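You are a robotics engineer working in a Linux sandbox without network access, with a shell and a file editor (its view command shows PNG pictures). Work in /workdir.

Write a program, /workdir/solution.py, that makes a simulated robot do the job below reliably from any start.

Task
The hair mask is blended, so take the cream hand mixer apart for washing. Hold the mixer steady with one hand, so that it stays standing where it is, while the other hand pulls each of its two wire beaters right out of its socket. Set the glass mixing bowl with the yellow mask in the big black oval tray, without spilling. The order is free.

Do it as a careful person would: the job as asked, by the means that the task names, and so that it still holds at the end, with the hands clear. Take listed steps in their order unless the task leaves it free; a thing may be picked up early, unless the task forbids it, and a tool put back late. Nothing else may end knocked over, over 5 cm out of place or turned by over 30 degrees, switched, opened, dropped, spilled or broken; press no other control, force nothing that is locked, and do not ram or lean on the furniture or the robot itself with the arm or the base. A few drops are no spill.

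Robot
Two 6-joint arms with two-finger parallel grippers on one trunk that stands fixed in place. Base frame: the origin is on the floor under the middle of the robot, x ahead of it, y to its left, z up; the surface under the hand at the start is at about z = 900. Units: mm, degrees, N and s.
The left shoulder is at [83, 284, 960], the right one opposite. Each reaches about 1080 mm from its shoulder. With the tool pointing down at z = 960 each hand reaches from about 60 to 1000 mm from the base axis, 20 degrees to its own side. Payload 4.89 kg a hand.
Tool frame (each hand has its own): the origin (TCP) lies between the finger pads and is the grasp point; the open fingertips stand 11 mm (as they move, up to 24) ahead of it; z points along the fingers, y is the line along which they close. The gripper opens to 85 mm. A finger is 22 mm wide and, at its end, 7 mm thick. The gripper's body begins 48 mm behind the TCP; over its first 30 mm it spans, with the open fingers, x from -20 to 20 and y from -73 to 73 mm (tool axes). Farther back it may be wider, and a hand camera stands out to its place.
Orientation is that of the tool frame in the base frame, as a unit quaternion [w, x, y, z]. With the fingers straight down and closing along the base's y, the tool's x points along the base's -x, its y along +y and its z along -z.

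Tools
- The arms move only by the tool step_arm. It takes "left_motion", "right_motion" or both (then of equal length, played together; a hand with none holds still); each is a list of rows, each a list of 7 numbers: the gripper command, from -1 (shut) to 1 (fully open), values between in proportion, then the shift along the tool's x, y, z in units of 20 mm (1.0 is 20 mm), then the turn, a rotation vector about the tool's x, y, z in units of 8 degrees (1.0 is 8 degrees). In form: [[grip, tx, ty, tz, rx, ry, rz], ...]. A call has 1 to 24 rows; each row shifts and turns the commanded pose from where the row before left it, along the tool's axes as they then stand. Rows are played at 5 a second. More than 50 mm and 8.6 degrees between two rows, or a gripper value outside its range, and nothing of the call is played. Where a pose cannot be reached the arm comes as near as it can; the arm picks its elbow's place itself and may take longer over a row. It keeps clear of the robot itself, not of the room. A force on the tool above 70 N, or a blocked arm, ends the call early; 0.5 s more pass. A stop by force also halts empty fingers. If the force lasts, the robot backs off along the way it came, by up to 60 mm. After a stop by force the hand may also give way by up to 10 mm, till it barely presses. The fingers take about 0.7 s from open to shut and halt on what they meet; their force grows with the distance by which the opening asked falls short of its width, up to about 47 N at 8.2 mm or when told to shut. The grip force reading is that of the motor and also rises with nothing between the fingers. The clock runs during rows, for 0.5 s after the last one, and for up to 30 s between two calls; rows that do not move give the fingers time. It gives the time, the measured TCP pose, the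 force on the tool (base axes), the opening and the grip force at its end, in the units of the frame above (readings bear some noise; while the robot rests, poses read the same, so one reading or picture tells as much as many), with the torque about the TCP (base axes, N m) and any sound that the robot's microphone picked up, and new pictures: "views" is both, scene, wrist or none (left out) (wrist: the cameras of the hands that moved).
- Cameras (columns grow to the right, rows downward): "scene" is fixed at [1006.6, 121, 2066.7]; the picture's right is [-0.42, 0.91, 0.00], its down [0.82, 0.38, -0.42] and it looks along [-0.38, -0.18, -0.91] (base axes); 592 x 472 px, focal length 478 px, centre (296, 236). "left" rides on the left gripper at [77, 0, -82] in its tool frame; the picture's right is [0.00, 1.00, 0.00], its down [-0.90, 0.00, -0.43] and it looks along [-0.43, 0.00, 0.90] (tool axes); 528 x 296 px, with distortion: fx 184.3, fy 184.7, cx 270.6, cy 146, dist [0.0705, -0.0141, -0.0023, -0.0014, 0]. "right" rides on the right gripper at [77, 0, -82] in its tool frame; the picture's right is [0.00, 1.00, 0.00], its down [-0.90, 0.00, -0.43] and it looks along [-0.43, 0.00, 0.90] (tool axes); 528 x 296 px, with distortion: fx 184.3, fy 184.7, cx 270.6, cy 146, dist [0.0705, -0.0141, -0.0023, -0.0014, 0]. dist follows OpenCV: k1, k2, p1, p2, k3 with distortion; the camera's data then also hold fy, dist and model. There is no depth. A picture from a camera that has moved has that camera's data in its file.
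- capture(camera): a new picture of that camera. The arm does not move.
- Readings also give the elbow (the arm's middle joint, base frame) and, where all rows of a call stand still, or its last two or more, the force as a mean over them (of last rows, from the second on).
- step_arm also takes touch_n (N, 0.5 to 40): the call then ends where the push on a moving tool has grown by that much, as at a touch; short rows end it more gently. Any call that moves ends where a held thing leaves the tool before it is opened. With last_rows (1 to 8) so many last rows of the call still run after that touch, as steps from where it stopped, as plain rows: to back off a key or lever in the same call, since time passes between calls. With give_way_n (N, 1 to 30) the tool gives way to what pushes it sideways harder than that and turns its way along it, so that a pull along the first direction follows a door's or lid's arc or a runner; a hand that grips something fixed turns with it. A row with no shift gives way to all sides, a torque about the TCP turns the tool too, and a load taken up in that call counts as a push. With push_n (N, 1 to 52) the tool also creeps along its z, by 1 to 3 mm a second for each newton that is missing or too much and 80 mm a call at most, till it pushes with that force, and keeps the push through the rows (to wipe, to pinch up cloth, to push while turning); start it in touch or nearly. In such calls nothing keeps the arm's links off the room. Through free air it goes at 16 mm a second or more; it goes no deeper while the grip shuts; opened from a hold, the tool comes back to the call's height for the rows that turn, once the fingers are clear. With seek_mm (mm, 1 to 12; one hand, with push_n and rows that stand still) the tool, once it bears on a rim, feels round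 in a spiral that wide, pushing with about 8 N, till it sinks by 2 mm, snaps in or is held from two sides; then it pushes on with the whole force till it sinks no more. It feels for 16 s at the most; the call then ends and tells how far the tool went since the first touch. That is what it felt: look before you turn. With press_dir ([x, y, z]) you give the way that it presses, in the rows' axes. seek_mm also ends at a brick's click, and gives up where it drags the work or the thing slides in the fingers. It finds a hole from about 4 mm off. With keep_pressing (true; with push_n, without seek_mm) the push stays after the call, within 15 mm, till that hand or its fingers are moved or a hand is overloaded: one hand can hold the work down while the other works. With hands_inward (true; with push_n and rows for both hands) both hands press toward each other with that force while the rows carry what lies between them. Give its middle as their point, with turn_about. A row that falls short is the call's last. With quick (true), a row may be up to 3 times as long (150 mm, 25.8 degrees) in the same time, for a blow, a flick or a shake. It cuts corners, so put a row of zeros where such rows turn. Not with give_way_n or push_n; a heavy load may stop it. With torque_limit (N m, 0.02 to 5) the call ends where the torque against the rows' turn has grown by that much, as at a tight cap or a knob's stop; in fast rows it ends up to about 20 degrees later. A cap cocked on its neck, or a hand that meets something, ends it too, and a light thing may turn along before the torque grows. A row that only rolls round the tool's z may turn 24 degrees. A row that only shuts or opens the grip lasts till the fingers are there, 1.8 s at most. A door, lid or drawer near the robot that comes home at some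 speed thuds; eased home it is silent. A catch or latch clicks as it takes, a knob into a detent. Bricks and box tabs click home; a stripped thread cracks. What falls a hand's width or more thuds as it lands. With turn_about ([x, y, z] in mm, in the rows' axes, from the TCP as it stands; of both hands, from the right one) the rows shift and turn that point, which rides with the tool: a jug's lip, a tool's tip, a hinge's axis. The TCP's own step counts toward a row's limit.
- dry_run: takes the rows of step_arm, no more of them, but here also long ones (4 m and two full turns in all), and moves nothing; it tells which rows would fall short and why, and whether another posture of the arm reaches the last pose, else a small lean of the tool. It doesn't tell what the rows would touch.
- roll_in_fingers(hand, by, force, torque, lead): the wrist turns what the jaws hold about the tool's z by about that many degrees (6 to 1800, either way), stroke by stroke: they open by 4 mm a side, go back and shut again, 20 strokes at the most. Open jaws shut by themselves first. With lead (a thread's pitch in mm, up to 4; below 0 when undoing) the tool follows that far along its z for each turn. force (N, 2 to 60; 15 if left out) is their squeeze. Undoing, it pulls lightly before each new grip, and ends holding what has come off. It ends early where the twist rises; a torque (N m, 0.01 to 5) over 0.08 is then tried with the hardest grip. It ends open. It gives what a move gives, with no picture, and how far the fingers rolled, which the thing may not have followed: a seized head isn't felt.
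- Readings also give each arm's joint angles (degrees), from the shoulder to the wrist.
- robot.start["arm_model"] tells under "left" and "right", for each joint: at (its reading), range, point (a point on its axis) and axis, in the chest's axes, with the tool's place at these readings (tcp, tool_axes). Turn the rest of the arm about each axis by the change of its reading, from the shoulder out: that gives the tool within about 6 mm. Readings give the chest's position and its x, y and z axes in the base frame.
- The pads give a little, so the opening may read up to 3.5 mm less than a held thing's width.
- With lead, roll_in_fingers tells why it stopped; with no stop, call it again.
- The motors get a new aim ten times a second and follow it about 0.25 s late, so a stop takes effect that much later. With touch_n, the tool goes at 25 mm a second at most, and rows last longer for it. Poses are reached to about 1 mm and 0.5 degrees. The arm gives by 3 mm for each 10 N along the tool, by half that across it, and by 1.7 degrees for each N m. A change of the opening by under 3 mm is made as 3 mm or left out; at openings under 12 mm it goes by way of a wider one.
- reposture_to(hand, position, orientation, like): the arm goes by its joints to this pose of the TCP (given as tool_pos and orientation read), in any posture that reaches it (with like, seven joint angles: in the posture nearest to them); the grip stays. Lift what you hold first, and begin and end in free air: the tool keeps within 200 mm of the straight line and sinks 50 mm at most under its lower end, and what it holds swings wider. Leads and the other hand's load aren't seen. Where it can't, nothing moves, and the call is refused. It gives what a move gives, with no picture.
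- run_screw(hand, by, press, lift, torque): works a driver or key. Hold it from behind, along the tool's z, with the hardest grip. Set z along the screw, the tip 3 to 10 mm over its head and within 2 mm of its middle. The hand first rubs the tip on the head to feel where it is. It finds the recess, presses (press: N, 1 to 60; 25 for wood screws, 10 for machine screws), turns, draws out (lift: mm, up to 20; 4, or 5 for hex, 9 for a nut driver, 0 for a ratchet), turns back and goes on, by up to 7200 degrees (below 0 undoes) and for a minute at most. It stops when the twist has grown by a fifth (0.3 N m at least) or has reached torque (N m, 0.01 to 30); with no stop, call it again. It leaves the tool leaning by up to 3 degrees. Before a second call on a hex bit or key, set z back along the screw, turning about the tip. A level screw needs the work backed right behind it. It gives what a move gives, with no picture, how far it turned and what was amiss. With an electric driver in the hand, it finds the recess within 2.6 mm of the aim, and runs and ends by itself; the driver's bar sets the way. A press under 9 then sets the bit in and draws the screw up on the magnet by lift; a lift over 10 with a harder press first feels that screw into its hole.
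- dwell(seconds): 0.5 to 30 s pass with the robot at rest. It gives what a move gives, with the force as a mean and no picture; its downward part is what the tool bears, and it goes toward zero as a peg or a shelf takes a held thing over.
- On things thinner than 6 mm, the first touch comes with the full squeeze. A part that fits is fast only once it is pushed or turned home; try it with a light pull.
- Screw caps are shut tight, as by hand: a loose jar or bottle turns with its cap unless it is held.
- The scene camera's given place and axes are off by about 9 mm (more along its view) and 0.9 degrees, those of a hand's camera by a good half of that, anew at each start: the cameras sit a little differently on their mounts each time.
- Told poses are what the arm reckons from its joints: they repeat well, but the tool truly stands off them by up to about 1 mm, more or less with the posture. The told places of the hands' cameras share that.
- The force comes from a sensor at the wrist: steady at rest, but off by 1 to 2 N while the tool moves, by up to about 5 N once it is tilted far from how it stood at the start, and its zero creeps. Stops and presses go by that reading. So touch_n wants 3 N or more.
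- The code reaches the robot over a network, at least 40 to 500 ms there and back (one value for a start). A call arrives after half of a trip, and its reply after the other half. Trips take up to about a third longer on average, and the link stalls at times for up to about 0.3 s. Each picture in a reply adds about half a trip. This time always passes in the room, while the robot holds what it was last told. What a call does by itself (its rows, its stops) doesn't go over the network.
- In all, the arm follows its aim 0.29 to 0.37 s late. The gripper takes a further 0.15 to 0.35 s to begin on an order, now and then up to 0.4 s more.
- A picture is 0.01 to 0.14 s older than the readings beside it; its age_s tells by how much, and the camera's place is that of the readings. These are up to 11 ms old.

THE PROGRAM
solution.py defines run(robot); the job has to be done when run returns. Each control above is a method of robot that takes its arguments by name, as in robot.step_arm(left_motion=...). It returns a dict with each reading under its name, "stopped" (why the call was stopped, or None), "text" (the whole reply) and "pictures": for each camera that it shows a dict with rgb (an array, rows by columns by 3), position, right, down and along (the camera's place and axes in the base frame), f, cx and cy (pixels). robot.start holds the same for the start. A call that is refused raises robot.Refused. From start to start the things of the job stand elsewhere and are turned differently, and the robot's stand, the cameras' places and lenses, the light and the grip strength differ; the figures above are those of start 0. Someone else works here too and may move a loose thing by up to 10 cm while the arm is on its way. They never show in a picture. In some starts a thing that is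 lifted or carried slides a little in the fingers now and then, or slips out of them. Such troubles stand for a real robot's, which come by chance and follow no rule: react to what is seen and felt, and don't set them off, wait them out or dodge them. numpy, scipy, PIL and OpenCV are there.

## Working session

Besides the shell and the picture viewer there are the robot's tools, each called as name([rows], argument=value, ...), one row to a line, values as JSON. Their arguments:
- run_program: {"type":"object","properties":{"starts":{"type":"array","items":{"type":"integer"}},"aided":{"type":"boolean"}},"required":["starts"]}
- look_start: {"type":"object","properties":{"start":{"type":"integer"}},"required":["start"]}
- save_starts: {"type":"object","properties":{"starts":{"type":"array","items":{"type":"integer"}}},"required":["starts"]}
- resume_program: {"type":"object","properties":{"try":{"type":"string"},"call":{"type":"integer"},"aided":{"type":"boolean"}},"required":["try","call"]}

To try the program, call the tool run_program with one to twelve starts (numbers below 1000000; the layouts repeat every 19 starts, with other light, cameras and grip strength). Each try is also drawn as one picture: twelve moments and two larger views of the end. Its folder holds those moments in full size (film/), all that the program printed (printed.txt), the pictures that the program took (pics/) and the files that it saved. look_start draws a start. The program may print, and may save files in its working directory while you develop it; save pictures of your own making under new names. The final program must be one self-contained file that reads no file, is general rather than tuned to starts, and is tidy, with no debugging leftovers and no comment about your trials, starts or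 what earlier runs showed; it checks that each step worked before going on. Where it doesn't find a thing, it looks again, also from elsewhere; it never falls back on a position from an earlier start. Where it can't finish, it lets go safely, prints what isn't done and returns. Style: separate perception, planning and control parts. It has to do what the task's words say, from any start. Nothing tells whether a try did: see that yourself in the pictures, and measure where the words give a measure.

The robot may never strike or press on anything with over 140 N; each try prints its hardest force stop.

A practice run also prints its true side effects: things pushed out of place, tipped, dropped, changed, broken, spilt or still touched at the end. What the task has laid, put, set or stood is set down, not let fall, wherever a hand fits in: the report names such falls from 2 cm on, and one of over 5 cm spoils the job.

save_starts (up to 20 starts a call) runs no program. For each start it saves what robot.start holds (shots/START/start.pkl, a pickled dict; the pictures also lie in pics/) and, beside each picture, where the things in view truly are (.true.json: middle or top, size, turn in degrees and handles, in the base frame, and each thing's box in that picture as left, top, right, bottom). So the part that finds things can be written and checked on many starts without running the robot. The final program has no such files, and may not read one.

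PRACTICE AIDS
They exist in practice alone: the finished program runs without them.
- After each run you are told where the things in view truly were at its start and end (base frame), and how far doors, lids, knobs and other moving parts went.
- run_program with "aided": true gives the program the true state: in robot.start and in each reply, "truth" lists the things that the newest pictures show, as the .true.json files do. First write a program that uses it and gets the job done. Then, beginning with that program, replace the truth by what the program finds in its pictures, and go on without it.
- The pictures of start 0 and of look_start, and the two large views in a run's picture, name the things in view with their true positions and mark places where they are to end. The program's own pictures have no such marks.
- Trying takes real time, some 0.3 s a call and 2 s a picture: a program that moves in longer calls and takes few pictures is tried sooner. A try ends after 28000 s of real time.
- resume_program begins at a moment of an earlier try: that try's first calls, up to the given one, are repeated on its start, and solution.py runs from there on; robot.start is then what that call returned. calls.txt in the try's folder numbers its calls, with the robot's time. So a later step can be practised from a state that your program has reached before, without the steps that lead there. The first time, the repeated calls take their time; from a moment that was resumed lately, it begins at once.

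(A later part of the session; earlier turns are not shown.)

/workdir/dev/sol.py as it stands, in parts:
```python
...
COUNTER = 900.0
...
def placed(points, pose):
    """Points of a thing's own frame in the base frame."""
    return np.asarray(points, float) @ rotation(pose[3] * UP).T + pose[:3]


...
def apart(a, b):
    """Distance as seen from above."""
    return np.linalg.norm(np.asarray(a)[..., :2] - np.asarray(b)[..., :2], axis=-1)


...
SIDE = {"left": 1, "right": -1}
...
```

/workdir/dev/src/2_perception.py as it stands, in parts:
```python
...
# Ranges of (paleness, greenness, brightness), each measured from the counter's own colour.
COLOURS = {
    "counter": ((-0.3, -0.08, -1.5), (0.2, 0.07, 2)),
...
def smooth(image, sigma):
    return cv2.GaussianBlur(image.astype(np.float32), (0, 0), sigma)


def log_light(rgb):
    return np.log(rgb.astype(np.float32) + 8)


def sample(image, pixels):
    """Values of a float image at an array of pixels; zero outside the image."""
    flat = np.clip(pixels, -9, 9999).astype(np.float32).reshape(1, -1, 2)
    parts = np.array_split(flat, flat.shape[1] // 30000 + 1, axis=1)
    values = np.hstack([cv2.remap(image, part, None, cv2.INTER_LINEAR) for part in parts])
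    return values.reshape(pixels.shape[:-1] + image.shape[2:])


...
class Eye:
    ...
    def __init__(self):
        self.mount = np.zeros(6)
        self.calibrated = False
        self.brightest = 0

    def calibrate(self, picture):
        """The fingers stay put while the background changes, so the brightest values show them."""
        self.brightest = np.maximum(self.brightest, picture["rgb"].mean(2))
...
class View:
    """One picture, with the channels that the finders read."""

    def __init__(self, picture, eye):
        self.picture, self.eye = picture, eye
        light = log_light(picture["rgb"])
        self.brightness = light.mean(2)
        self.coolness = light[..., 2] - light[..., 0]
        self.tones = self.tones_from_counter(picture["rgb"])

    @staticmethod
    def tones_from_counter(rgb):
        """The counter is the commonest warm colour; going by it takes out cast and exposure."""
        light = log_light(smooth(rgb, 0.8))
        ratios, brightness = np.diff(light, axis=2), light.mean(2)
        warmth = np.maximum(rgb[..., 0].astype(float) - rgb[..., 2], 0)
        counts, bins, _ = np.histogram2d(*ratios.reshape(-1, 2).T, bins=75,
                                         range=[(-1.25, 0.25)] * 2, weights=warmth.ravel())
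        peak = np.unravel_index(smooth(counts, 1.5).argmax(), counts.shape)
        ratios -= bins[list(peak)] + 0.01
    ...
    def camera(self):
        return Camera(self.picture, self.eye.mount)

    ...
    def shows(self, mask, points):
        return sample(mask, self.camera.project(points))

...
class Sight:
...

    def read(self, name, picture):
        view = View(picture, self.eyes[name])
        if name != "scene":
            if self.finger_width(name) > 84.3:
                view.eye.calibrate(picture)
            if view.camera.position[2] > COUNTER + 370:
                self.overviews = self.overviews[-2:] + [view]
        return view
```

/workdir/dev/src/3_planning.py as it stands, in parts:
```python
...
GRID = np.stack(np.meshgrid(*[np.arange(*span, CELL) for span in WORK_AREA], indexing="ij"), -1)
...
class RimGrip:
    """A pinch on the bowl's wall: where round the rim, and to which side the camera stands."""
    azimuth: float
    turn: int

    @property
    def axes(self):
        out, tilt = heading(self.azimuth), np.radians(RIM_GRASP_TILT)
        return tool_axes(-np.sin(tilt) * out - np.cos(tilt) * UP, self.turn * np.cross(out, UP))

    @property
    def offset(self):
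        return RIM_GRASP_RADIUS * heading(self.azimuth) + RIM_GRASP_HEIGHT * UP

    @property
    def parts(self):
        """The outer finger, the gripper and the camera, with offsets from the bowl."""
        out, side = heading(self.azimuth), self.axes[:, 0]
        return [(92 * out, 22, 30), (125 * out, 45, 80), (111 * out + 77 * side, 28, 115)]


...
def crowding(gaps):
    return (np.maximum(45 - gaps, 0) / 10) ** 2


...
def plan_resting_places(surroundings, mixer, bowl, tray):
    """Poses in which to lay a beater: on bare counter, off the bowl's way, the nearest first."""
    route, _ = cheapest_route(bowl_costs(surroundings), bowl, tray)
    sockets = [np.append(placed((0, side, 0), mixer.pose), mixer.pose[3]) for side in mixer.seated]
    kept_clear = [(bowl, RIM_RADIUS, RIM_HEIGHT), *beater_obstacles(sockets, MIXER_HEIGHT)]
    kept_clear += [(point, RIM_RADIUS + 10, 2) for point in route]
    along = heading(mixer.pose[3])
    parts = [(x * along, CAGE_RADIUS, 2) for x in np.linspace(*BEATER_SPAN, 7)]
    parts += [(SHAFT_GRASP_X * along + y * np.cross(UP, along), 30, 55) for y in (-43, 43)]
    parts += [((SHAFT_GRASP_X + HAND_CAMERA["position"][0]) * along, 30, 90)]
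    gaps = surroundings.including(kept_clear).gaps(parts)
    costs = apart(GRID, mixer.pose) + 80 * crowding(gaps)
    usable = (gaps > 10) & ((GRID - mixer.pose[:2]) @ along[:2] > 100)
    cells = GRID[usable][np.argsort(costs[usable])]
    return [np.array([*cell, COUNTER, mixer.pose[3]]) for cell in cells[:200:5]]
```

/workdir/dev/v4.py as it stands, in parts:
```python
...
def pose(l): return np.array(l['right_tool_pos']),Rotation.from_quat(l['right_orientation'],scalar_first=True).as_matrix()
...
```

```bash
cd /workdir/dev && cat src/5_job.py; cat hook.py; cat build.sh
```

```text
# ======================================================================================
# The job
# ======================================================================================

HANDLE_OPENING, SHAFT_OPENING, RIM_OPENING = 55, 28, 36
SLIDE_LIMIT = 8
FRONT_LOOKOUT = 400


class Job:
    def __init__(self, robot):
        self.arms = Arms(robot)
        self.sight = Sight(robot, self.arms.width)
        self.lifting = set()  # the hands that have taken something into the air
        self.mixer = self.bowl = self.tray = None
        self.laid = []

    # ---- Finding things ----

    def look_from(self, hand, position, axes):
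        self.arms.travel(hand, position, axes)
        return self.sight.look(hand)

    def overview(self, hand, place):
        return self.look_from(hand, *viewpoint(place, 420))

    def lookouts(self, last_seen):
        """Views in which to search, from the handy ones to a sweep of the whole counter."""
        yield self.sight.look("scene")
        for hand in SIDE:
            self.arms.park(hand)
        yield self.sight.look("scene")
        sweep = list(lattice((450, 700), (-450, -150, 150, 450)))
        for place in sweep if last_seen is None else [last_seen, *sweep]:
            hand = nearer_hand(place)
            view = self.overview(hand, place)
            self.arms.park(hand)
            yield view

    def search(self, finder, name, last_seen=None):
        for view in self.lookouts(last_seen):
            pose = finder(view)
            if pose is not None:
                return pose
        raise Trouble(f"the {name} was not found")

    def home_in(self, hand, name, guess, lookout, spot, measure):
        """Looks from the lookout that goes with a thing's pose, until it is seen where expected."""
        for _ in range(6):
            view = self.look_from(hand, *lookout(guess))
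            rough = spot(view)
            pose = None if rough is None else measure(view, rough)
            if pose is None:
                guess = self.search(spot, name, guess)
            elif view.eye.calibrated and apart(pose, guess) < 25:
                return pose, view
            else:
                guess = pose
        raise Trouble(f"the {name} could not be measured")

    def inspect_mixer(self, hand):
        """Measures the mixer from above its handle; gives the sides on which it sees a beater."""
        def lookout(pose):
            position, axes = handle_grasp(pose)
            return position + 90 * UP, axes

        self.mixer.pose, view = self.home_in(hand, "mixer", self.mixer.pose, lookout,
                                             spot_mixer, measure_mixer)
        return seated_beaters(view, self.mixer.pose)

    def inspect_bowl(self, hand):
        def lookout(pose):
            return viewpoint(pose[:2] + 60 * unit(SHOULDER[hand][:2] - pose[:2]), 400)

        def measure(view, rough):
            return measure_bowl(view, standing_pose(rough, self.tray))

        self.bowl, _ = self.home_in(hand, "bowl", self.bowl, lookout, spot_bowl, measure)

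    def survey_way(self, hand):
        """Looks over the counter between the bowl and the tray, from its front edge."""
        self.overview(hand, (FRONT_LOOKOUT, (self.bowl[1] + self.tray[1]) / 2))

    def survey_resting_area(self, hand):
        """Looks over the counter beyond the beaters' tips, and at what lies there."""
        view = self.overview(hand, placed((300, 100 * SIDE[hand], 0), self.mixer.pose))
        bowl = spot_bowl(view)
        if bowl is not None:
            self.bowl = bowl
        if self.laid:
            beater = measure_beater(view, self.laid[-1])
            if beater is not None:
                self.laid[-1] = beater

    def surroundings(self):
        obstacles = beater_obstacles(self.laid)
        if self.mixer is not None:
            obstacles += mixer_obstacles(self.mixer.pose)
        return Surroundings(self.sight.overviews, self.bowl, self.tray).including(obstacles)

    # ---- The beaters ----

    def take_out_beaters(self):
        self.mixer = Mixer(self.search(spot_mixer, "mixer"), list(SHAFT_SIDES))
        self.bowl = self.search(spot_bowl, "bowl")
        self.tray = self.search(find_tray, "tray")
        holder = "right" if heading(self.mixer.pose[3])[1] > 0 else "left"
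        puller = OTHER[holder]
        self.survey_way(holder)
        self.survey_resting_area(puller)
        self.inspect_mixer(holder)
        for _ in range(4):
            if self.hold_mixer(holder):
                while self.mixer.seated and self.move_beater(puller):
                    self.survey_resting_area(puller)
            self.arms.park(puller)
            self.let_go(holder)
            self.mixer.seated = self.inspect_mixer(holder)
            if not self.mixer.seated:
                return
        raise Trouble("a beater is still in its socket")

    def hold_mixer(self, hand):
        position, axes = handle_grasp(self.mixer.pose)
        self.arms.move(hand, position + 90 * UP, axes)
        self.arms.grip(hand, HANDLE_OPENING)
        self.arms.move(hand, position + 60 * UP, axes)
        return (self.arms.reach_in(hand, position, axes)
                and abs(self.arms.grip(hand, 0) - 2 * HANDLE_RADIUS) < 5)

    def move_beater(self, hand):
        """Pulls out the beater that is nearer to a resting place and lays it there."""
        place = self.choose_resting_place(hand)
        side = min(self.mixer.seated, key=lambda y: apart(placed((0, y, 0), self.mixer.pose), place))
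        pulled = self.grasp_shaft(hand, side) and self.pull(hand)
        if pulled:
            self.mixer.seated.remove(side)
            self.lower_beater(hand, place)
        self.let_go(hand)
        return pulled

    def choose_resting_place(self, hand):
        for place in plan_resting_places(self.surroundings(), self.mixer, self.bowl, self.tray):
            position, axes = laying_pose(place)
            if self.arms.reaches(hand, [position], axes):
                return place
        raise Trouble("there is no free place for a beater")

    def grasp_shaft(self, hand, side):
        """Aims by both hands' measurements of the mixer, and pinches the shaft from above."""
        position, axes = shaft_grasp(self.mixer.pose, side)
        view = self.look_from(hand, position + 75 * UP, axes)
        pose = measure_mixer(view, self.mixer.pose, self.mixer.seated, reach=(4, 4, 0, 1))
        if pose is not None and view.eye.calibrated and apart(pose, self.mixer.pose) < 7:
            position = (position + 2 * shaft_grasp(pose, side)[0]) / 3
        self.arms.grip(hand, SHAFT_OPENING)
        self.arms.move(hand, position + 50 * UP, axes)
        return (self.arms.reach_in(hand, position, axes)
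                and abs(self.arms.grip(hand, 0) - SHAFT_THICKNESS) < 3)

    def pull(self, hand):
        """Draws the beater along its shaft until it hangs free; tells whether it does."""
        along, at_rest = self.arms.axes(hand)[:, 0], self.arms.force(hand)
        for stroke in (56, 16, 16):
            goal = self.arms.position(hand) + stroke * along
            if not (self.arms.move(hand, goal, stride=4) and self.arms.holds_something(hand)):
                return False
            if abs((self.arms.force(hand) - at_rest) @ along) < 4:
                self.lifting.add(hand)
                return True
        return False

    def lower_beater(self, hand, place):
        position, axes = laying_pose(place)
        if self.arms.move_level(hand, position, axes):
            self.arms.move(hand, position + 16 * UP, axes, stride=25)
        if self.arms.holds_something(hand):
            self.laid.append(place)
        else:
            print("A beater slipped out of the fingers after it had come out of its socket.")

    # ---- The bowl ----

    def put_bowl_in_tray(self):
        self.bowl = self.search(spot_bowl, "bowl") if self.bowl is None else self.bowl
        for _ in range(10):
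            self.tray = self.search(find_tray, "tray", self.tray)
            carrier = nearer_hand(self.tray)
            self.inspect_bowl(carrier)
            if sits_in_tray(self.bowl, self.tray):
                return
            self.survey_way(carrier)
            hand, grip, legs = self.choose_carry(carrier)
            self.arms.park(OTHER[hand])
            if self.grasp_bowl(hand, grip):
                self.carry_bowl(hand, grip, legs)
            self.let_go(hand)
            self.arms.park(hand)
        raise Trouble("the bowl could not be brought into the tray")

    def choose_carry(self, carrier):
        """The hand, its grip and the legs; a bowl beyond the carrier's reach is first brought nearer."""
        surroundings, goal = self.surroundings(), self.tray
        for hand in (carrier, OTHER[carrier]):
            plans = plan_carries(surroundings, self.bowl, goal, SHOULDER[hand])
            for grip, route in plans:
                legs = carry_legs(surroundings, route, self.tray)
                stops = np.array([self.bowl[:3], *(leg[-1] for leg in legs)])
                if self.arms.reaches(hand, stops + grip.offset, grip.axes):
                    return hand, grip, legs
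            goal = plans[0][1][:9][-1]
        raise Trouble("the bowl is out of reach")

    def grasp_bowl(self, hand, grip):
        """Closes in on the rim, measuring it twice on the way, and pinches it."""
        fingers = grip.axes[:, 2]
        if not self.arms.travel(hand, drawn_back(self.bowl[:3] + grip.offset, grip.axes), grip.axes):
            return False
        self.arms.grip(hand, RIM_OPENING)
        for go, distance in ((self.arms.move, 70), (self.arms.reach_in, 0)):
            pose = measure_bowl(self.sight.look(hand), self.bowl, reach=(8, 8, 0, 0))
            if pose is None or not go(hand, pose[:3] + grip.offset - distance * fingers, grip.axes):
                return False
            self.bowl = pose
        return holds_mask(self.sight.look(hand), self.bowl) and 1.5 < self.arms.grip(hand, 0) < 10

    def carry_bowl(self, hand, grip, legs):
        """Carries the bowl leg by leg; stops where it has slid or where the tray has been moved."""
        def hanging():
            return np.append(self.arms.position(hand) - grip.offset, 0)

        reference = mask_patch(self.sight.look(hand), hanging(), np.zeros((1, 3)))[0]
        self.lifting.add(hand)
        slide = 0
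        for leg in legs:
            high = leg[:, 2].max() > COUNTER + TRAY_HEIGHT
            if slide > SLIDE_LIMIT or (high and self.tray_has_moved()):
                break
            start = self.arms.position(hand)
            arrived = self.arms.follow(hand, leg + grip.offset + slide * UP, grip.axes, stride=28)
            slide = measure_slide(self.sight.look(hand), hanging(), grip.axes[:, 2], reference)
            if not arrived:
                if high and slide <= SLIDE_LIMIT:
                    self.arms.move_level(hand, start, stride=28)
                break
        self.bowl = standing_pose(hanging(), self.tray)

    def tray_has_moved(self):
        tray = find_tray(self.sight.look("scene"))
        return tray is not None and apart(tray, self.tray) > 25

    # ---- Letting go ----

    def let_go(self, hand):
        """Sets down what the hand has in the air, opens the fingers and draws them back."""
        if hand in self.lifting and self.arms.holds_something(hand):
            self.arms.touch_down(hand, self.arms.position(hand)[2] - COUNTER - 15)
        self.lifting.discard(hand)
        if self.arms.opening[hand] == 0:
            self.arms.grip(hand, min(self.arms.width(hand) + 27, OPEN))
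        self.arms.withdraw(hand)

    def stand_down(self):
        for hand in SIDE:
            self.let_go(hand)
        for hand in SIDE:
            self.arms.park(hand)

    def check_mixer(self):
        if self.mixer is not None:
            pose = self.search(spot_mixer, "standing mixer", self.mixer.pose)
            if apart(pose, self.mixer.pose) > 45 or heading(pose[3]) @ heading(self.mixer.pose[3]) < 0.9:
                raise Trouble("it has been pushed or turned")


def run(robot):
    job = Job(robot)
    for name, part in [("take the beaters out", job.take_out_beaters),
                       ("set the bowl in the tray", job.put_bowl_in_tray),
                       ("leave the mixer where it stood", job.check_mixer)]:
        try:
            part()
        except (Trouble, robot.Refused) as reason:
            print(f"Not done: {name} ({reason}).")
        job.stand_down()


# ---- development only ----
import pickle as _pickle, traceback as _tb
np.set_printoptions(precision=1, suppress=True, linewidth=200)
_dbg = None
def debug(*a):
    global _dbg
    _dbg = _dbg or open("dbg.txt", "w")
    print(*a, file=_dbg, flush=True)
_sup = []
_refine = ContourFit.refine
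def _r(self, *a, **k):
    out = _refine(self, *a, **k); _sup[:] = [round(float(v), 2) for v in out[1]]; return out
ContourFit.refine = _r
def _wrap(name):
    f = globals()[name]
    def g(*a, **k):
        _sup[:] = []; out = f(*a, **k); debug(name, out, _sup or ""); return out
    globals()[name] = g
for _n in "spot_mixer measure_mixer seated_beaters spot_bowl measure_bowl measure_slide measure_beater find_tray".split(): _wrap(_n)
_cal = Eye.calibrate
def _c(self, picture):
    _cal(self, picture); debug("      cal %.2f" % np.mean(_sup))
Eye.calibrate = _c
def _wrapm(name, show=lambda o: o):
    f = getattr(Job, name)
    def g(*a, **k):
        out = f(*a, **k); debug(name, show(out)); return out
    setattr(Job, name, g)
_wrapm("choose_resting_place")
_wrapm("choose_carry", lambda o: (o[0], o[1], [(np.round(l[-1]).astype(int).tolist(), int(l[:, 2].max())) for l in o[2]]))
class _Spy:
    def __init__(s, r): s._r = r; s.start = r.start; s.Refused = r.Refused; s.log = [("start", {}, r.start)]
    def __getattr__(s, n):
        def call(**k):
            L = getattr(s._r, n)(**k); s.log.append((n, k, L))
            if n == "step_arm":
                for h in ("left", "right"):
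                    if h + "_motion" in k:
                        debug("   #%d" % (len(s.log) - 1), h, len(k[h + "_motion"]), "t", L["clock"], L[h + "_tool_pos"], "F", L[h + "_ft_force"], "w", L[h + "_width"], (L["stopped"] or "")[:90])
            elif n == "capture": debug("   #%d" % (len(s.log) - 1), "capture", k["camera"])
            else: debug("   #%d" % (len(s.log) - 1), n, L["text"][:100])
            return L
        return call
_run = run
def run(robot):
    spy = _Spy(robot)
    try: _run(spy)
    finally: _pickle.dump(spy.log, open("log.pkl", "wb"))
_maps = []
def _draw(sur, routes=(), places=()):
    im = np.zeros(GRID.shape[:2] + (3,), np.uint8) + 230
    im[sur.clearance(2) < 0] = (200, 200, 120); im[sur.clearance(20) < 0] = (230, 150, 80); im[sur.clearance(55) < 0] = (200, 40, 40)
    im = cv2.resize(im, None, fx=3, fy=3, interpolation=cv2.INTER_NEAREST)
    P = lambda p: (int((p[1] + 805) * .3), int((p[0] - 95) * .3))
    for r in routes:
        for p in r: cv2.circle(im, P(p), 25, (0, 0, 255) if len(p) < 3 or p[2] < 925 else (0, 160, 0), 1)
    for p in places: cv2.line(im, P(placed((-22, 0, 0), p)), P(placed((146, 0, 0), p)), (0, 0, 0), 5)
    _maps.append(im[::-1, ::-1, ::-1]); cv2.imwrite("maps.png", np.hstack(_maps))
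_crp, _cc = Job.choose_resting_place, Job.choose_carry
def _crp2(self, hand):
    out = _crp(self, hand); sur = self.surroundings()
    _draw(sur, [cheapest_route(bowl_costs(sur), self.bowl, self.tray)[0]], [out]); return out
def _cc2(self, hand):
    out = _cc(self, hand); sur = self.surroundings(); _draw(sur, out[2], self.laid)
    route = np.vstack(out[2])
    debug("gaps", sur.gaps(BOWL_PARTS)[cell_of(route)].astype(int), "hand", sur.gaps(out[1].parts)[cell_of(route)].min(), "edge", sur.from_edge[cell_of(route)].min())
    return out
Job.choose_resting_place, Job.choose_carry = _crp2, _cc2
#!/bin/bash
cd /workdir/dev; cat src/[1-9]_*.py > sol.py; cat sol.py hook.py > /workdir/solution.py
```

```bash
cd /workdir/dev && cp -r src src_v2 && python - <<'E'
import re
p='src/2_perception.py'; s=open(p).read()
old=s[s.index("    @staticmethod\n    def tones_from_counter"):s.index("    @property\n    def camera(self):")]
s=s.replace(old,"")
s=s.replace("""        self.tones = self.tones_from_counter(picture["rgb"])
""","""        self.tones = ((colours(picture["rgb"]) - eye.counter_colour) @ TONE_AXES).astype(np.float32)
""")
s=s.replace('''def sample(image, pixels):''','''def colours(rgb):
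    """For each pixel the logarithms of green over red, of blue over green and of the brightness."""
    light = log_light(smooth(rgb, 0.8))
    return np.dstack([np.diff(light, axis=2), light.mean(2)])


def counter_colour(rgb):
    """The commonest warm colour of a wide view; going by it takes out cast and exposure."""
    pixels = colours(rgb).reshape(-1, 3)
    warmth = np.maximum(rgb[..., 0].astype(float) - rgb[..., 2], 0).ravel()
    counts, bins, _ = np.histogram2d(*pixels[:, :2].T, 75, [(-1.25, 0.25)] * 2, weights=warmth)
    hue = bins[list(np.unravel_index(smooth(counts, 1.5).argmax(), counts.shape))] + 0.01
    return np.append(hue, np.median(pixels[apart(pixels, hue) < 0.08, 2]))


def sample(image, pixels):''')
s=s.replace('''COLOURS = {''','''TONE_AXES = np.transpose([(0.55, 0.83, -0.08), (0.86, -0.5, 0), (0, 0, 1)])
COLOURS = {''')
s=s.replace('''        self.brightest = 0

''','''        self.brightest = 0
        self.counter_colour = None

''')
old=s[s.index("    def read(self, name, picture):"):]
s=s.replace(old,'''    def read(self, name, picture):
        eye, height = self.eyes[name], picture["position"][2] - COUNTER
        if eye.counter_colour is None or height > 280:
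            eye.counter_colour = counter_colour(picture["rgb"])
        view = View(picture, eye)
        if name != "scene":
            if self.finger_width(name) > 84.3:
                eye.calibrate(picture)
            if height > 370:
                self.overviews = self.overviews[-2:] + [view]
        return view

''')
open(p,'w').write(s)
p='src/3_planning.py'; s=open(p).read()
s=s.replace('''    """Poses in which to lay a beater: on bare counter, off the bowl's way, the nearest first."""
''','''    """Poses in which to lay a beater: on bare counter, off the bowl's way, the nearest first.

    The counter's rear comes last: it is seen only at a slant, where glassware hardly shows.
    """
''')
s=s.replace('''    costs = apart(GRID, mixer.pose) + 80 * crowding(gaps)
''','''    costs = apart(GRID, mixer.pose) + 80 * crowding(gaps) + 1000 * (GRID[..., 0] > mixer.pose[0])
''')
open(p,'w').write(s)
p='src/5_job.py'; s=open(p).read()
s=s.replace("placed((300, 100 * SIDE[hand], 0)","placed((300, 160 * SIDE[hand], 0)")
open(p,'w').write(s)
E
./build.sh; cat logs.py t5.py summ.py; ls /workdir /workdir/tries 2>/dev/null | head -80
```

```text
import pickle, glob, numpy as np, importlib.util, sys
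def mod(path='/workdir/dev/sol.py'):
    spec = importlib.util.spec_from_file_location('sol', path); m = importlib.util.module_from_spec(spec); sys.modules['sol']=m; spec.loader.exec_module(m); m.debug=lambda *a: None; return m
def load(run): return pickle.load(open(f'/workdir/runs/{run}/log.pkl','rb'))
def runs(*pats): return [p.split('/')[-2] for pat in pats for p in sorted(glob.glob(f'/workdir/runs/{pat}/log.pkl'))]
from logs import *
import cv2,sys,re
from scipy.spatial.transform import Rotation
np.set_printoptions(precision=2, suppress=True, linewidth=200)
S=mod()
def carries(r):
    """yield (reference view, [(view, hanging, fingers, true slide)])"""
    L=load(r); w={'left':85,'right':85}
    class R: start=L[0][2]
    sight=S.Sight(R,lambda h:w[h]); out=[]; cur=None
    for i,(n,k,rep) in enumerate(L):
        if n=='step_arm':
            last=rep
            for h in w: w[h]=rep[h+'_width']
            if w['right']>10: cur=None
        if n=='capture' and k['camera']!='scene':
            v=sight.read(k['camera'],rep['pictures'][k['camera']])
            if k['camera']=='right' and w['right']<10:
                ax=Rotation.from_quat(np.roll(last['right_orientation'],-1)).as_matrix(); p=np.array(last['right_tool_pos'])
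                if cur is None:
                    cur=[]; out.append(cur); o=-S.unit(ax[:,2]*(1,1,0)); off=78.5*o+65*S.UP
                tb=[t for t in rep.get('truth',[]) if 'mixing bowl' in t['name']]
                cur.append((i,v,np.append(p-off,0),ax[:,2],(np.array(tb[0]['centre'])-p) if tb else None))
    return out
if __name__=='__main__':
  tiles=[]
  for r in sorted(runs(*sys.argv[1:])):
    for c in carries(r):
        i,v,h,f,t0=c[0]; ref=S.mask_patch(v,h,np.zeros((1,3)))[0]; s=''
        for i,v,h,f,t in c[1:]:
            sl=np.arange(-5,30,.5); lk=S.mask_patch(v,h,(sl[:,None]-3)*f)@ref
            s+=' %4.1f/%4.1f(%.2f)'%(sl[lk.argmax()],(t-t0)@f if t is not None else np.nan,lk.max())
        print(r,s)
        if r=='010_start24':
            for j in (0,3,-2,-1):
                v=c[j][1]; tiles.append(np.hstack([v.picture['rgb'],np.dstack([np.clip((v.tones[...,1]-0.03)/0.09,0,1)*255]*3).astype(np.uint8)]))
  if tiles: cv2.imwrite('/tmp/a.png',np.vstack(tiles)[...,::-1])
from logs import *
import sys,re
np.set_printoptions(precision=0, suppress=True, linewidth=200)
for r in sorted(runs(*sys.argv[1:]),key=lambda r:(r[:3],int(r.split('start')[1]))):
    L=load(r); d=open(f'/workdir/runs/{r}/dbg.txt').read()
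    first={}; moved={}
    for i,(n,k,R) in enumerate(L):
        for t in R.get('truth',[]) or []:
            c=np.array(t.get('centre',t.get('top',[0,0,0])),float)
            f=first.setdefault(t['name'],c)
            if np.linalg.norm(c-f)>3 and t['name'] not in moved: moved[t['name']]=(i,(c-f))
    mv={k:v for k,v in moved.items() if 'beater' not in k and 'spindle' not in k and not ('bowl' in k and v[1][2]>5)}
    cal=[float(x) for x in re.findall(r'cal ([\d.]+)',d)]
    sl=re.findall(r'measure_slide (\S+)',d)
    sb=re.findall(r'seated_beaters (.*)',d)
    nones=re.findall(r'(\w+) None',d)
    stops=[x[:60] for x in re.findall(r'stopped in row \d+ \(\w+ hand\): (.*)',d) if 'changed by as much' not in x]
    gaps=[min(int(x) for x in g.split()[2:]) for g in re.findall(r'gaps \[([^\]]*)\]',d) if len(g.split())>3]
    print(r,'calls',len(L),'carries',d.count('choose_carry'),'slides',' '.join(sl),'| cal',min(cal[2:]),'| seated',sb,'| gap',gaps,'| None',nones,'| stops',stops,'| short',d.count('fall short'),'| moved',mv, '|',open(f'/workdir/runs/{r}/printed.txt').read().strip())
/workdir:
dev
pics
runs
shots
solution.py
start0
tmp
```

```bash
cd /workdir/dev && python t5.py '009*' '010*'
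```

```text
009_start0   0.5/-0.7(0.97)  2.0/-0.4(0.98)  1.5/-0.4(0.95)  3.5/-0.6(0.97)  1.5/-1.0(0.96)  0.0/-0.8(0.91)  1.5/ 0.1(0.91)
009_start1   1.0/-0.2(0.97) 10.5/17.0(0.92)
009_start1  -1.5/-0.9(0.97)  0.5/-0.6(0.97)  3.5/ 3.7(0.96)  3.5/ 3.8(0.96)  3.0/ 4.2(0.93)  3.0/ 3.6(0.93)
009_start11  -1.0/-0.5(0.96) -1.0/-1.0(0.97)  0.5/-0.4(0.97) -0.5/-0.7(0.95) -1.5/-0.9(0.90) -2.0/-0.3(0.91)
009_start3   0.5/-0.4(0.95)  0.5/-0.2(0.96)  1.5/ 0.0(0.95)  1.5/ 0.1(0.96)  2.5/ 0.2(0.96)  0.5/-0.6(0.86)  3.5/ 2.0(0.87)
010_start21   0.5/-0.9(0.98)  1.5/-0.7(0.99)  1.5/-0.4(0.98)  1.5/-0.2(0.97)  0.5/-0.9(0.97)  1.0/-0.5(0.93)  1.0/-0.5(0.93)
010_start23  -2.0/-2.3(0.95) -1.0/-1.2(0.96) -0.5/-0.7(0.95)  0.0/-1.1(0.95) -1.0/-1.1(0.94) -1.5/-0.6(0.89) -1.5/-1.1(0.88)
010_start24   0.0/-1.3(0.94)  0.0/-1.6(0.92)  1.0/-1.1(0.93) -0.5/-1.7(0.92)  0.5/-1.9(0.93)  2.0/ 0.9(0.84)  2.0/ 0.6(0.80)
010_start25   0.0/-0.5(0.98)  0.0/-0.6(0.98)  1.5/-0.2(0.97)  0.0/-1.7(0.96)  1.5/-0.7(0.97) -0.5/-0.9(0.87)  0.5/-0.6(0.87)
010_start26   0.0/-1.3(0.95)  1.0/-1.2(0.95)  1.5/-0.4(0.96)  1.0/-0.5(0.94)  1.5/-0.7(0.94)  0.5/-0.5(0.86)  1.5/-1.1(0.87)
010_start27   1.0/-1.3(0.94)  0.5/-1.1(0.93)  1.5/-0.6(0.94)  6.0/ 6.2(0.93)  6.5/ 6.1(0.91)  5.5/ 6.0(0.83)  5.0/ 6.5(0.83)
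010_start28   1.5/ 0.4(0.94)  1.0/ 1.1(0.91)  3.5/ 1.0(0.92)  2.0/ 0.8(0.92)  2.0/ 1.3(0.91)  1.0/ 1.1(0.85)  1.0/ 1.5(0.86)
010_start29   0.5/-0.9(0.95)  1.0/-0.9(0.96)  1.0/-0.6(0.95)  1.0/-0.6(0.96)  2.0/-0.1(0.95)  1.0/-0.8(0.88)  1.0/-0.6(0.88)
010_start31   0.0/-1.8(0.96)  2.5/-1.1(0.96)  2.0/-0.9(0.96)  2.5/-0.7(0.96)  2.5/-0.1(0.94)  2.0/-0.7(0.87)  1.5/-0.1(0.87)
010_start32   0.5/-1.8(0.95) 15.5/18.2(0.90)
010_start32  -0.5/-0.8(0.96)  0.0/-0.8(0.95)  0.5/-0.8(0.94)  0.0/-0.7(0.94) -1.5/-1.4(0.86) -0.5/-1.8(0.87)
010_start33  -2.0/-2.2(0.95)  1.0/ 2.2(0.97)  0.5/ 1.8(0.97)  1.0/ 2.7(0.96)  0.5/ 3.4(0.95) -1.0/ 2.8(0.88) -0.5/ 2.7(0.87)
010_start34   0.5/-0.4(0.95)  0.5/-1.3(0.93)  2.0/ 0.4(0.94)  1.0/-0.8(0.92)  2.0/-0.1(0.93)  1.5/-0.0(0.88)  1.5/-0.2(0.87)
```

run_program(starts=[33,35,36,37,38,39,40,41], aided=true)

```text
start 33: the program ran to its end; ended at 145 s after 89 calls; force stops 0; side effects: none; picture: runs/011_start33/film.png
truly, at the start (base frame, mm): hand mixer middle [604.0, 167.0, 988.0], turned -88.0 degrees; left mixer spindle middle [574.0, 217.0, 1051.0], turned to -0.0 degrees (shut 0.0, open 360.0); glass mixing bowl middle [671.0, 370.0, 937.0], turned 102.0 degrees; black tray top [808.0, -324.0, 904.0], turned -28.0 degrees; left beater middle [574.0, 292.0, 1051.0], turned 90.0 degrees; right beater middle [617.0, 292.0, 1051.0], turned 90.0 degrees; mixer eject button middle [595.0, 103.0, 1044.0], slid to -0.0 (shut 0.0, open 7.0); mixer speed slider middle [592.0, 101.0, 1001.0], slid to -0.0 (shut 0.0, open 24.0); green lid of the storage pot middle [605.0, 535.0, 962.0], turned -84.0 degrees; white storage pot middle [605.0, 535.0, 933.0], turned -84.0 degrees; brown lid of the conditioner jar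 middle [840.0, 423.0, 987.0], turned 120.0 degrees
truly, at the end (base frame, mm): hand mixer middle [604.0, 168.0, 988.0], turned -89.0 degrees; left mixer spindle middle [573.0, 218.0, 1051.0], turned to -0.0 degrees (shut 0.0, open 360.0); right mixer spindle middle [616.0, 218.0, 1051.0], turned to 0.0 degrees (shut 0.0, open 360.0); glass mixing bowl middle [820.0, -314.0, 941.0], turned 107.0 degrees; black tray top [808.0, -324.0, 904.0], turned -28.0 degrees; left beater middle [374.0, 512.0, 912.0], turned -18.0 degrees; right beater middle [448.0, 574.0, 912.0], turned -163.0 degrees; green lid of the storage pot middle [605.0, 535.0, 962.0], turned -84.0 degrees; white storage pot middle [605.0, 535.0, 933.0], turned -84.0 degrees; silicone spatula middle [568.0, 810.0, 906.0], turned -87.0 degrees; spoon middle [635.0, 705.0, 909.0], turned -82.0 degrees; comb middle [360.0, -310.0, 902.0], turned -95.0 degrees
truly, parts that move: left mixer spindle turns from 0 (shut) to 360 (open) degrees: -0 at the start, -0 to -0 on the way, -0 at the end; mixer eject button slides from 0 (shut) to 7 (open) mm: -0 at the start, -0 to -0 on the way, -0 at the end; mixer speed slider slides from 0 (shut) to 24 (open) mm: -0 at the start, -0 to -0 on the way, -0 at the end; right mixer spindle turns from 0 (shut) to 360 (open) degrees: 0 at the start, 0 to 0 on the way, 0 at the end

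start 35: the program ran to its end; ended at 174 s after 91 calls; force stops 0; side effects: none; picture: runs/011_start35/film.png
truly, at the start (base frame, mm): hand mixer middle [604.0, 167.0, 988.0], turned -88.0 degrees; glass mixing bowl middle [612.0, 353.0, 937.0], turned 155.0 degrees; black tray top [808.0, -324.0, 904.0], turned -28.0 degrees; left beater middle [574.0, 292.0, 1051.0], turned 90.0 degrees; right beater middle [617.0, 292.0, 1051.0], turned 90.0 degrees; mixer eject button middle [595.0, 103.0, 1044.0], slid to -0.0 (shut 0.0, open 7.0); mixer speed slider middle [592.0, 101.0, 1001.0], slid to -0.0 (shut 0.0, open 24.0); green lid of the storage pot middle [605.0, 535.0, 962.0], turned -84.0 degrees; white storage pot middle [605.0, 535.0, 933.0], turned -84.0 degrees; comb middle [360.0, -310.0, 902.0], turned -95.0 degrees
truly, at the end (base frame, mm): hand mixer middle [603.0, 168.0, 988.0], turned -89.0 degrees; left mixer spindle middle [572.0, 218.0, 1051.0], turned to -0.0 degrees (shut 0.0, open 360.0); right mixer spindle middle [615.0, 218.0, 1051.0], turned to 0.0 degrees (shut 0.0, open 360.0); glass mixing bowl middle [833.0, -326.0, 941.0], turned 153.0 degrees; black tray top [808.0, -324.0, 904.0], turned -28.0 degrees; left beater middle [373.0, 522.0, 912.0], turned -18.0 degrees; right beater middle [457.0, 583.0, 912.0], turned -160.0 degrees; green lid of the storage pot middle [605.0, 535.0, 962.0], turned -84.0 degrees; white storage pot middle [605.0, 535.0, 933.0], turned -84.0 degrees; silicone spatula middle [568.0, 810.0, 906.0], turned -87.0 degrees; comb middle [360.0, -310.0, 902.0], turned -95.0 degrees; spoon middle [635.0, 705.0, 909.0], turned -82.0 degrees
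truly, parts that move: mixer eject button slides from 0 (shut) to 7 (open) mm: -0 at the start, -0 to -0 on the way, -0 at the end; mixer speed slider slides from 0 (shut) to 24 (open) mm: -0 at the start, -0 to -0 on the way, -0 at the end; left mixer spindle turns from 0 (shut) to 360 (open) degrees: -0 at the start, -0 to -0 on the way, -0 at the end; right mixer spindle turns from 0 (shut) to 360 (open) degrees: 0 at the start, 0 to 0 on the way, 0 at the end; microwave door turns from 0 (shut) to 100 (open) degrees: 0 at the start, 0 to 0 on the way, 0 at the end

start 36: the program ran to its end; ended at 146 s after 89 calls; force stops 0; side effects: none; picture: runs/011_start36/film.png
truly, at the start (base frame, mm): hand mixer middle [554.0, 167.0, 988.0], turned -88.0 degrees; glass mixing bowl middle [566.0, 361.0, 937.0], turned -18.0 degrees; black tray top [758.0, -324.0, 904.0], turned -28.0 degrees; left beater middle [524.0, 292.0, 1051.0], turned 90.0 degrees; right beater middle [567.0, 292.0, 1051.0], turned 90.0 degrees; mixer eject button middle [545.0, 103.0, 1044.0], slid to -0.0 (shut 0.0, open 7.0); mixer speed slider middle [542.0, 101.0, 1001.0], slid to -0.0 (shut 0.0, open 24.0); green lid of the storage pot middle [555.0, 535.0, 962.0], turned -84.0 degrees; white storage pot middle [555.0, 535.0, 933.0], turned -84.0 degrees; comb middle [310.0, -310.0, 902.0], turned -95.0 degrees
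truly, at the end (base frame, mm): hand mixer middle [553.0, 168.0, 988.0], turned -90.0 degrees; left mixer spindle middle [523.0, 218.0, 1051.0], turned to -0.0 degrees (shut 0.0, open 360.0); right mixer spindle middle [566.0, 218.0, 1051.0], turned to 0.0 degrees (shut 0.0, open 360.0); glass mixing bowl middle [754.0, -330.0, 941.0], turned -16.0 degrees; black tray top [758.0, -324.0, 904.0], turned -28.0 degrees; green lid of the storage pot middle [555.0, 535.0, 962.0], turned -84.0 degrees; right beater middle [398.0, 584.0, 912.0], turned -158.0 degrees; left beater middle [324.0, 523.0, 912.0], turned -18.0 degrees; white storage pot middle [555.0, 535.0, 933.0], turned -84.0 degrees; spoon middle [585.0, 705.0, 909.0], turned -82.0 degrees; silicone spatula middle [518.0, 810.0, 906.0], turned -87.0 degrees; comb middle [310.0, -310.0, 902.0], turned -95.0 degrees
truly, parts that move: mixer eject button slides from 0 (shut) to 7 (open) mm: -0 at the start, -0 to -0 on the way, -0 at the end; mixer speed slider slides from 0 (shut) to 24 (open) mm: -0 at the start, -0 to -0 on the way, -0 at the end; left mixer spindle turns from 0 (shut) to 360 (open) degrees: -0 at the start, -0 to -0 on the way, -0 at the end; right mixer spindle turns from 0 (shut) to 360 (open) degrees: 0 at the start, 0 to 0 on the way, 0 at the end

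start 37: the program ran to its end; ended at 151 s after 87 calls; force stops 0; side effects: none; picture: runs/011_start37/film.png
truly, at the start (base frame, mm): hand mixer middle [554.0, 167.0, 988.0], turned -88.0 degrees; right mixer spindle middle [567.0, 217.0, 1051.0], turned to 0.0 degrees (shut 0.0, open 360.0); glass mixing bowl middle [512.0, 363.0, 937.0], turned -83.0 degrees; black tray top [758.0, -324.0, 904.0], turned -28.0 degrees; green lid of the storage pot middle [555.0, 535.0, 962.0], turned -84.0 degrees; white storage pot middle [555.0, 535.0, 933.0], turned -84.0 degrees; right beater middle [567.0, 292.0, 1051.0], turned 90.0 degrees; left beater middle [524.0, 292.0, 1051.0], turned 90.0 degrees; mixer eject button middle [545.0, 103.0, 1044.0], slid to -0.0 (shut 0.0, open 7.0); spoon middle [585.0, 705.0, 909.0], turned -82.0 degrees; mixer speed slider middle [542.0, 101.0, 1001.0], slid to -0.0 (shut 0.0, open 24.0); brown lid of the conditioner jar middle [790.0, 423.0, 987.0], turned 120.0 degrees; measuring jug middle [765.0, 725.0, 972.0], turned -125.0 degrees; silicone spatula middle [518.0, 810.0, 906.0], turned -87.0 degrees; jar of deep conditioner middle [790.0, 423.0, 945.0], turned 120.0 degrees; lid middle [905.0, 565.0, 974.0], turned -80.0 degrees
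truly, at the end (base frame, mm): hand mixer middle [554.0, 168.0, 988.0], turned -89.0 degrees; left mixer spindle middle [523.0, 218.0, 1051.0], turned to -0.0 degrees (shut 0.0, open 360.0); right mixer spindle middle [566.0, 218.0, 1051.0], turned to 0.0 degrees (shut 0.0, open 360.0); glass mixing bowl middle [780.0, -308.0, 941.0], turned -83.0 degrees; black tray top [758.0, -324.0, 904.0], turned -28.0 degrees; green lid of the storage pot middle [555.0, 535.0, 962.0], turned -84.0 degrees; right beater middle [400.0, 575.0, 912.0], turned -164.0 degrees; left beater middle [324.0, 514.0, 912.0], turned -18.0 degrees; white storage pot middle [555.0, 535.0, 933.0], turned -84.0 degrees; spoon middle [585.0, 705.0, 909.0], turned -82.0 degrees; silicone spatula middle [518.0, 810.0, 906.0], turned -87.0 degrees; comb middle [310.0, -310.0, 902.0], turned -95.0 degrees
truly, parts that move: right mixer spindle turns from 0 (shut) to 360 (open) degrees: 0 at the start, 0 to 0 on the way, 0 at the end; mixer eject button slides from 0 (shut) to 7 (open) mm: -0 at the start, -0 to -0 on the way, -0 at the end; mixer speed slider slides from 0 (shut) to 24 (open) mm: -0 at the start, -0 to -0 on the way, -0 at the end; left mixer spindle turns from 0 (shut) to 360 (open) degrees: -0 at the start, -0 to -0 on the way, -0 at the end; microwave door turns from 0 (shut) to 100 (open) degrees: 0 at the start, 0 to 0 on the way, 0 at the end

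start 38: the program ran to its end; ended at 177 s after 89 calls; force stops 0; side effects: none; picture: runs/011_start38/film.png
truly, at the start (base frame, mm): hand mixer middle [604.0, 117.0, 988.0], turned -88.0 degrees; glass mixing bowl middle [625.0, 292.0, 937.0], turned 98.0 degrees; black tray top [808.0, -374.0, 904.0], turned -28.0 degrees; mixer eject button middle [595.0, 53.0, 1044.0], slid to -0.0 (shut 0.0, open 7.0); mixer speed slider middle [592.0, 51.0, 1001.0], slid to -0.0 (shut 0.0, open 24.0); left beater middle [574.0, 242.0, 1051.0], turned 90.0 degrees; right beater middle [617.0, 242.0, 1051.0], turned 90.0 degrees; green lid of the storage pot middle [605.0, 485.0, 962.0], turned -84.0 degrees; white storage pot middle [605.0, 485.0, 933.0], turned -84.0 degrees; comb middle [360.0, -360.0, 902.0], turned -95.0 degrees
truly, at the end (base frame, mm): hand mixer middle [604.0, 118.0, 988.0], turned -90.0 degrees; left mixer spindle middle [573.0, 168.0, 1051.0], turned to 0.0 degrees (shut 0.0, open 360.0); right mixer spindle middle [616.0, 168.0, 1051.0], turned to -0.0 degrees (shut 0.0, open 360.0); glass mixing bowl middle [814.0, -347.0, 941.0], turned 98.0 degrees; black tray top [808.0, -374.0, 904.0], turned -28.0 degrees; right beater middle [446.0, 535.0, 912.0], turned -160.0 degrees; left beater middle [374.0, 474.0, 912.0], turned -17.0 degrees; green lid of the storage pot middle [605.0, 485.0, 962.0], turned -84.0 degrees; white storage pot middle [605.0, 485.0, 933.0], turned -84.0 degrees; comb middle [360.0, -360.0, 902.0], turned -95.0 degrees; silicone spatula middle [568.0, 760.0, 906.0], turned -87.0 degrees; spoon middle [635.0, 655.0, 909.0], turned -82.0 degrees
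truly, parts that move: mixer eject button slides from 0 (shut) to 7 (open) mm: -0 at the start, -0 to -0 on the way, -0 at the end; mixer speed slider slides from 0 (shut) to 24 (open) mm: -0 at the start, -0 to -0 on the way, -0 at the end; left mixer spindle turns from 0 (shut) to 360 (open) degrees: -0 at the start, -0 to -0 on the way, 0 at the end; right mixer spindle turns from 0 (shut) to 360 (open) degrees: 0 at the start, 0 to 0 on the way, -0 at the end

start 39: the program ran to its end; ended at 152 s after 89 calls; force stops 0; side effects: none; picture: runs/011_start39/film.png
truly, at the start (base frame, mm): hand mixer middle [604.0, 167.0, 988.0], turned -88.0 degrees; glass mixing bowl middle [577.0, 377.0, 937.0], turned -89.0 degrees; black tray top [808.0, -324.0, 904.0], turned -28.0 degrees; left beater middle [574.0, 292.0, 1051.0], turned 90.0 degrees; right beater middle [617.0, 292.0, 1051.0], turned 90.0 degrees; mixer eject button middle [595.0, 103.0, 1044.0], slid to -0.0 (shut 0.0, open 7.0); green lid of the storage pot middle [605.0, 535.0, 962.0], turned -84.0 degrees; mixer speed slider middle [592.0, 101.0, 1001.0], slid to -0.0 (shut 0.0, open 24.0); white storage pot middle [605.0, 535.0, 933.0], turned -84.0 degrees; brown lid of the conditioner jar middle [840.0, 423.0, 987.0], turned 120.0 degrees; comb middle [360.0, -310.0, 902.0], turned -95.0 degrees
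truly, at the end (base frame, mm): hand mixer middle [604.0, 168.0, 988.0], turned -89.0 degrees; left mixer spindle middle [573.0, 217.0, 1051.0], turned to 0.0 degrees (shut 0.0, open 360.0); right mixer spindle middle [616.0, 218.0, 1051.0], turned to -0.0 degrees (shut 0.0, open 360.0); glass mixing bowl middle [804.0, -320.0, 941.0], turned -89.0 degrees; black tray top [808.0, -324.0, 904.0], turned -28.0 degrees; left beater middle [374.0, 510.0, 912.0], turned -19.0 degrees; right beater middle [449.0, 572.0, 912.0], turned -161.0 degrees; green lid of the storage pot middle [605.0, 535.0, 962.0], turned -84.0 degrees; white storage pot middle [605.0, 535.0, 933.0], turned -84.0 degrees; silicone spatula middle [568.0, 810.0, 906.0], turned -87.0 degrees; spoon middle [635.0, 705.0, 909.0], turned -82.0 degrees; comb middle [360.0, -310.0, 902.0], turned -95.0 degrees
truly, parts that move: mixer eject button slides from 0 (shut) to 7 (open) mm: -0 at the start, -0 to -0 on the way, -0 at the end; mixer speed slider slides from 0 (shut) to 24 (open) mm: -0 at the start, -0 to -0 on the way, -0 at the end; left mixer spindle turns from 0 (shut) to 360 (open) degrees: -0 at the start, -0 to -0 on the way, 0 at the end; right mixer spindle turns from 0 (shut) to 360 (open) degrees: 0 at the start, 0 to 0 on the way, -0 at the end; microwave door turns from 0 (shut) to 100 (open) degrees: 0 at the start, 0 to 0 on the way, 0 at the end

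start 40: the program ran to its end; ended at 228 s after 132 calls; force stops 0; side effects: none; picture: runs/011_start40/film.png
truly, at the start (base frame, mm): hand mixer middle [554.0, 167.0, 988.0], turned -88.0 degrees; left mixer spindle middle [524.0, 217.0, 1051.0], turned to -0.0 degrees (shut 0.0, open 360.0); glass mixing bowl middle [572.0, 334.0, 937.0], turned -94.0 degrees; black tray top [758.0, -324.0, 904.0], turned -28.0 degrees; left beater middle [524.0, 292.0, 1051.0], turned 90.0 degrees; right beater middle [567.0, 292.0, 1051.0], turned 90.0 degrees; mixer eject button middle [545.0, 103.0, 1044.0], slid to -0.0 (shut 0.0, open 7.0); mixer speed slider middle [542.0, 101.0, 1001.0], slid to -0.0 (shut 0.0, open 24.0); green lid of the storage pot middle [555.0, 535.0, 962.0], turned -84.0 degrees; white storage pot middle [555.0, 535.0, 933.0], turned -84.0 degrees
truly, at the end (base frame, mm): hand mixer middle [554.0, 168.0, 988.0], turned -89.0 degrees; left mixer spindle middle [524.0, 218.0, 1051.0], turned to -0.0 degrees (shut 0.0, open 360.0); right mixer spindle middle [567.0, 218.0, 1051.0], turned to 0.0 degrees (shut 0.0, open 360.0); glass mixing bowl middle [745.0, -323.0, 941.0], turned -89.0 degrees; black tray top [758.0, -324.0, 904.0], turned -28.0 degrees; green lid of the storage pot middle [555.0, 535.0, 962.0], turned -84.0 degrees; right beater middle [387.0, 605.0, 912.0], turned -158.0 degrees; left beater middle [323.0, 524.0, 912.0], turned -20.0 degrees; white storage pot middle [555.0, 535.0, 933.0], turned -84.0 degrees; spoon middle [585.0, 705.0, 909.0], turned -82.0 degrees; silicone spatula middle [518.0, 810.0, 906.0], turned -87.0 degrees; comb middle [310.0, -310.0, 902.0], turned -95.0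 degrees
truly, parts that move: left mixer spindle turns from 0 (shut) to 360 (open) degrees: -0 at the start, -0 to -0 on the way, -0 at the end; mixer eject button slides from 0 (shut) to 7 (open) mm: -0 at the start, -0 to -0 on the way, -0 at the end; mixer speed slider slides from 0 (shut) to 24 (open) mm: -0 at the start, -0 to -0 on the way, -0 at the end; right mixer spindle turns from 0 (shut) to 360 (open) degrees: 0 at the start, 0 to 0 on the way, 0 at the end; microwave door turns from 0 (shut) to 100 (open) degrees: 0 at the start, 0 to 0 on the way, 0 at the end

start 41: the program ran to its end; ended at 168 s after 91 calls; force stops 0; side effects: none; picture: runs/011_start41/film.png
truly, at the start (base frame, mm): hand mixer middle [604.0, 167.0, 988.0], turned -88.0 degrees; left mixer spindle middle [574.0, 217.0, 1051.0], turned to -0.0 degrees (shut 0.0, open 360.0); right mixer spindle middle [617.0, 217.0, 1051.0], turned to 0.0 degrees (shut 0.0, open 360.0); glass mixing bowl middle [662.0, 339.0, 937.0], turned -172.0 degrees; black tray top [808.0, -324.0, 904.0], turned -28.0 degrees; left beater middle [574.0, 292.0, 1051.0], turned 90.0 degrees; right beater middle [617.0, 292.0, 1051.0], turned 90.0 degrees; green lid of the storage pot middle [605.0, 535.0, 962.0], turned -84.0 degrees; white storage pot middle [605.0, 535.0, 933.0], turned -84.0 degrees; brown lid of the conditioner jar middle [840.0, 423.0, 987.0], turned 120.0 degrees; mixer eject button middle [595.0, 103.0, 1044.0], slid to -0.0 (shut 0.0, open 7.0); jar of deep conditioner middle [840.0, 423.0, 945.0], turned 120.0 degrees; spoon middle [635.0, 705.0, 909.0], turned -82.0 degrees; mixer speed slider middle [592.0, 101.0, 1001.0], slid to -0.0 (shut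 0.0, open 24.0); silicone spatula middle [568.0, 810.0, 906.0], turned -87.0 degrees; measuring jug middle [815.0, 725.0, 972.0], turned -125.0 degrees
truly, at the end (base frame, mm): hand mixer middle [603.0, 167.0, 988.0], turned -90.0 degrees; left mixer spindle middle [573.0, 217.0, 1051.0], turned to 0.0 degrees (shut 0.0, open 360.0); right mixer spindle middle [616.0, 217.0, 1051.0], turned to -0.0 degrees (shut 0.0, open 360.0); glass mixing bowl middle [801.0, -341.0, 941.0], turned -171.0 degrees; black tray top [808.0, -324.0, 904.0], turned -28.0 degrees; left beater middle [374.0, 513.0, 912.0], turned -18.0 degrees; right beater middle [449.0, 573.0, 912.0], turned -162.0 degrees; green lid of the storage pot middle [605.0, 535.0, 962.0], turned -84.0 degrees; white storage pot middle [605.0, 535.0, 933.0], turned -84.0 degrees; silicone spatula middle [568.0, 810.0, 906.0], turned -87.0 degrees; comb middle [360.0, -310.0, 902.0], turned -95.0 degrees; spoon middle [635.0, 705.0, 909.0], turned -82.0 degrees
truly, parts that move: left mixer spindle turns from 0 (shut) to 360 (open) degrees: -0 at the start, -0 to -0 on the way, 0 at the end; right mixer spindle turns from 0 (shut) to 360 (open) degrees: 0 at the start, 0 to 0 on the way, -0 at the end; mixer eject button slides from 0 (shut) to 7 (open) mm: -0 at the start, -0 to -0 on the way, -0 at the end; mixer speed slider slides from 0 (shut) to 24 (open) mm: -0 at the start, -0 to -0 on the way, -0 at the end; microwave door turns from 0 (shut) to 100 (open) degrees: 0 at the start, 0 to 0 on the way, 0 at the end
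```

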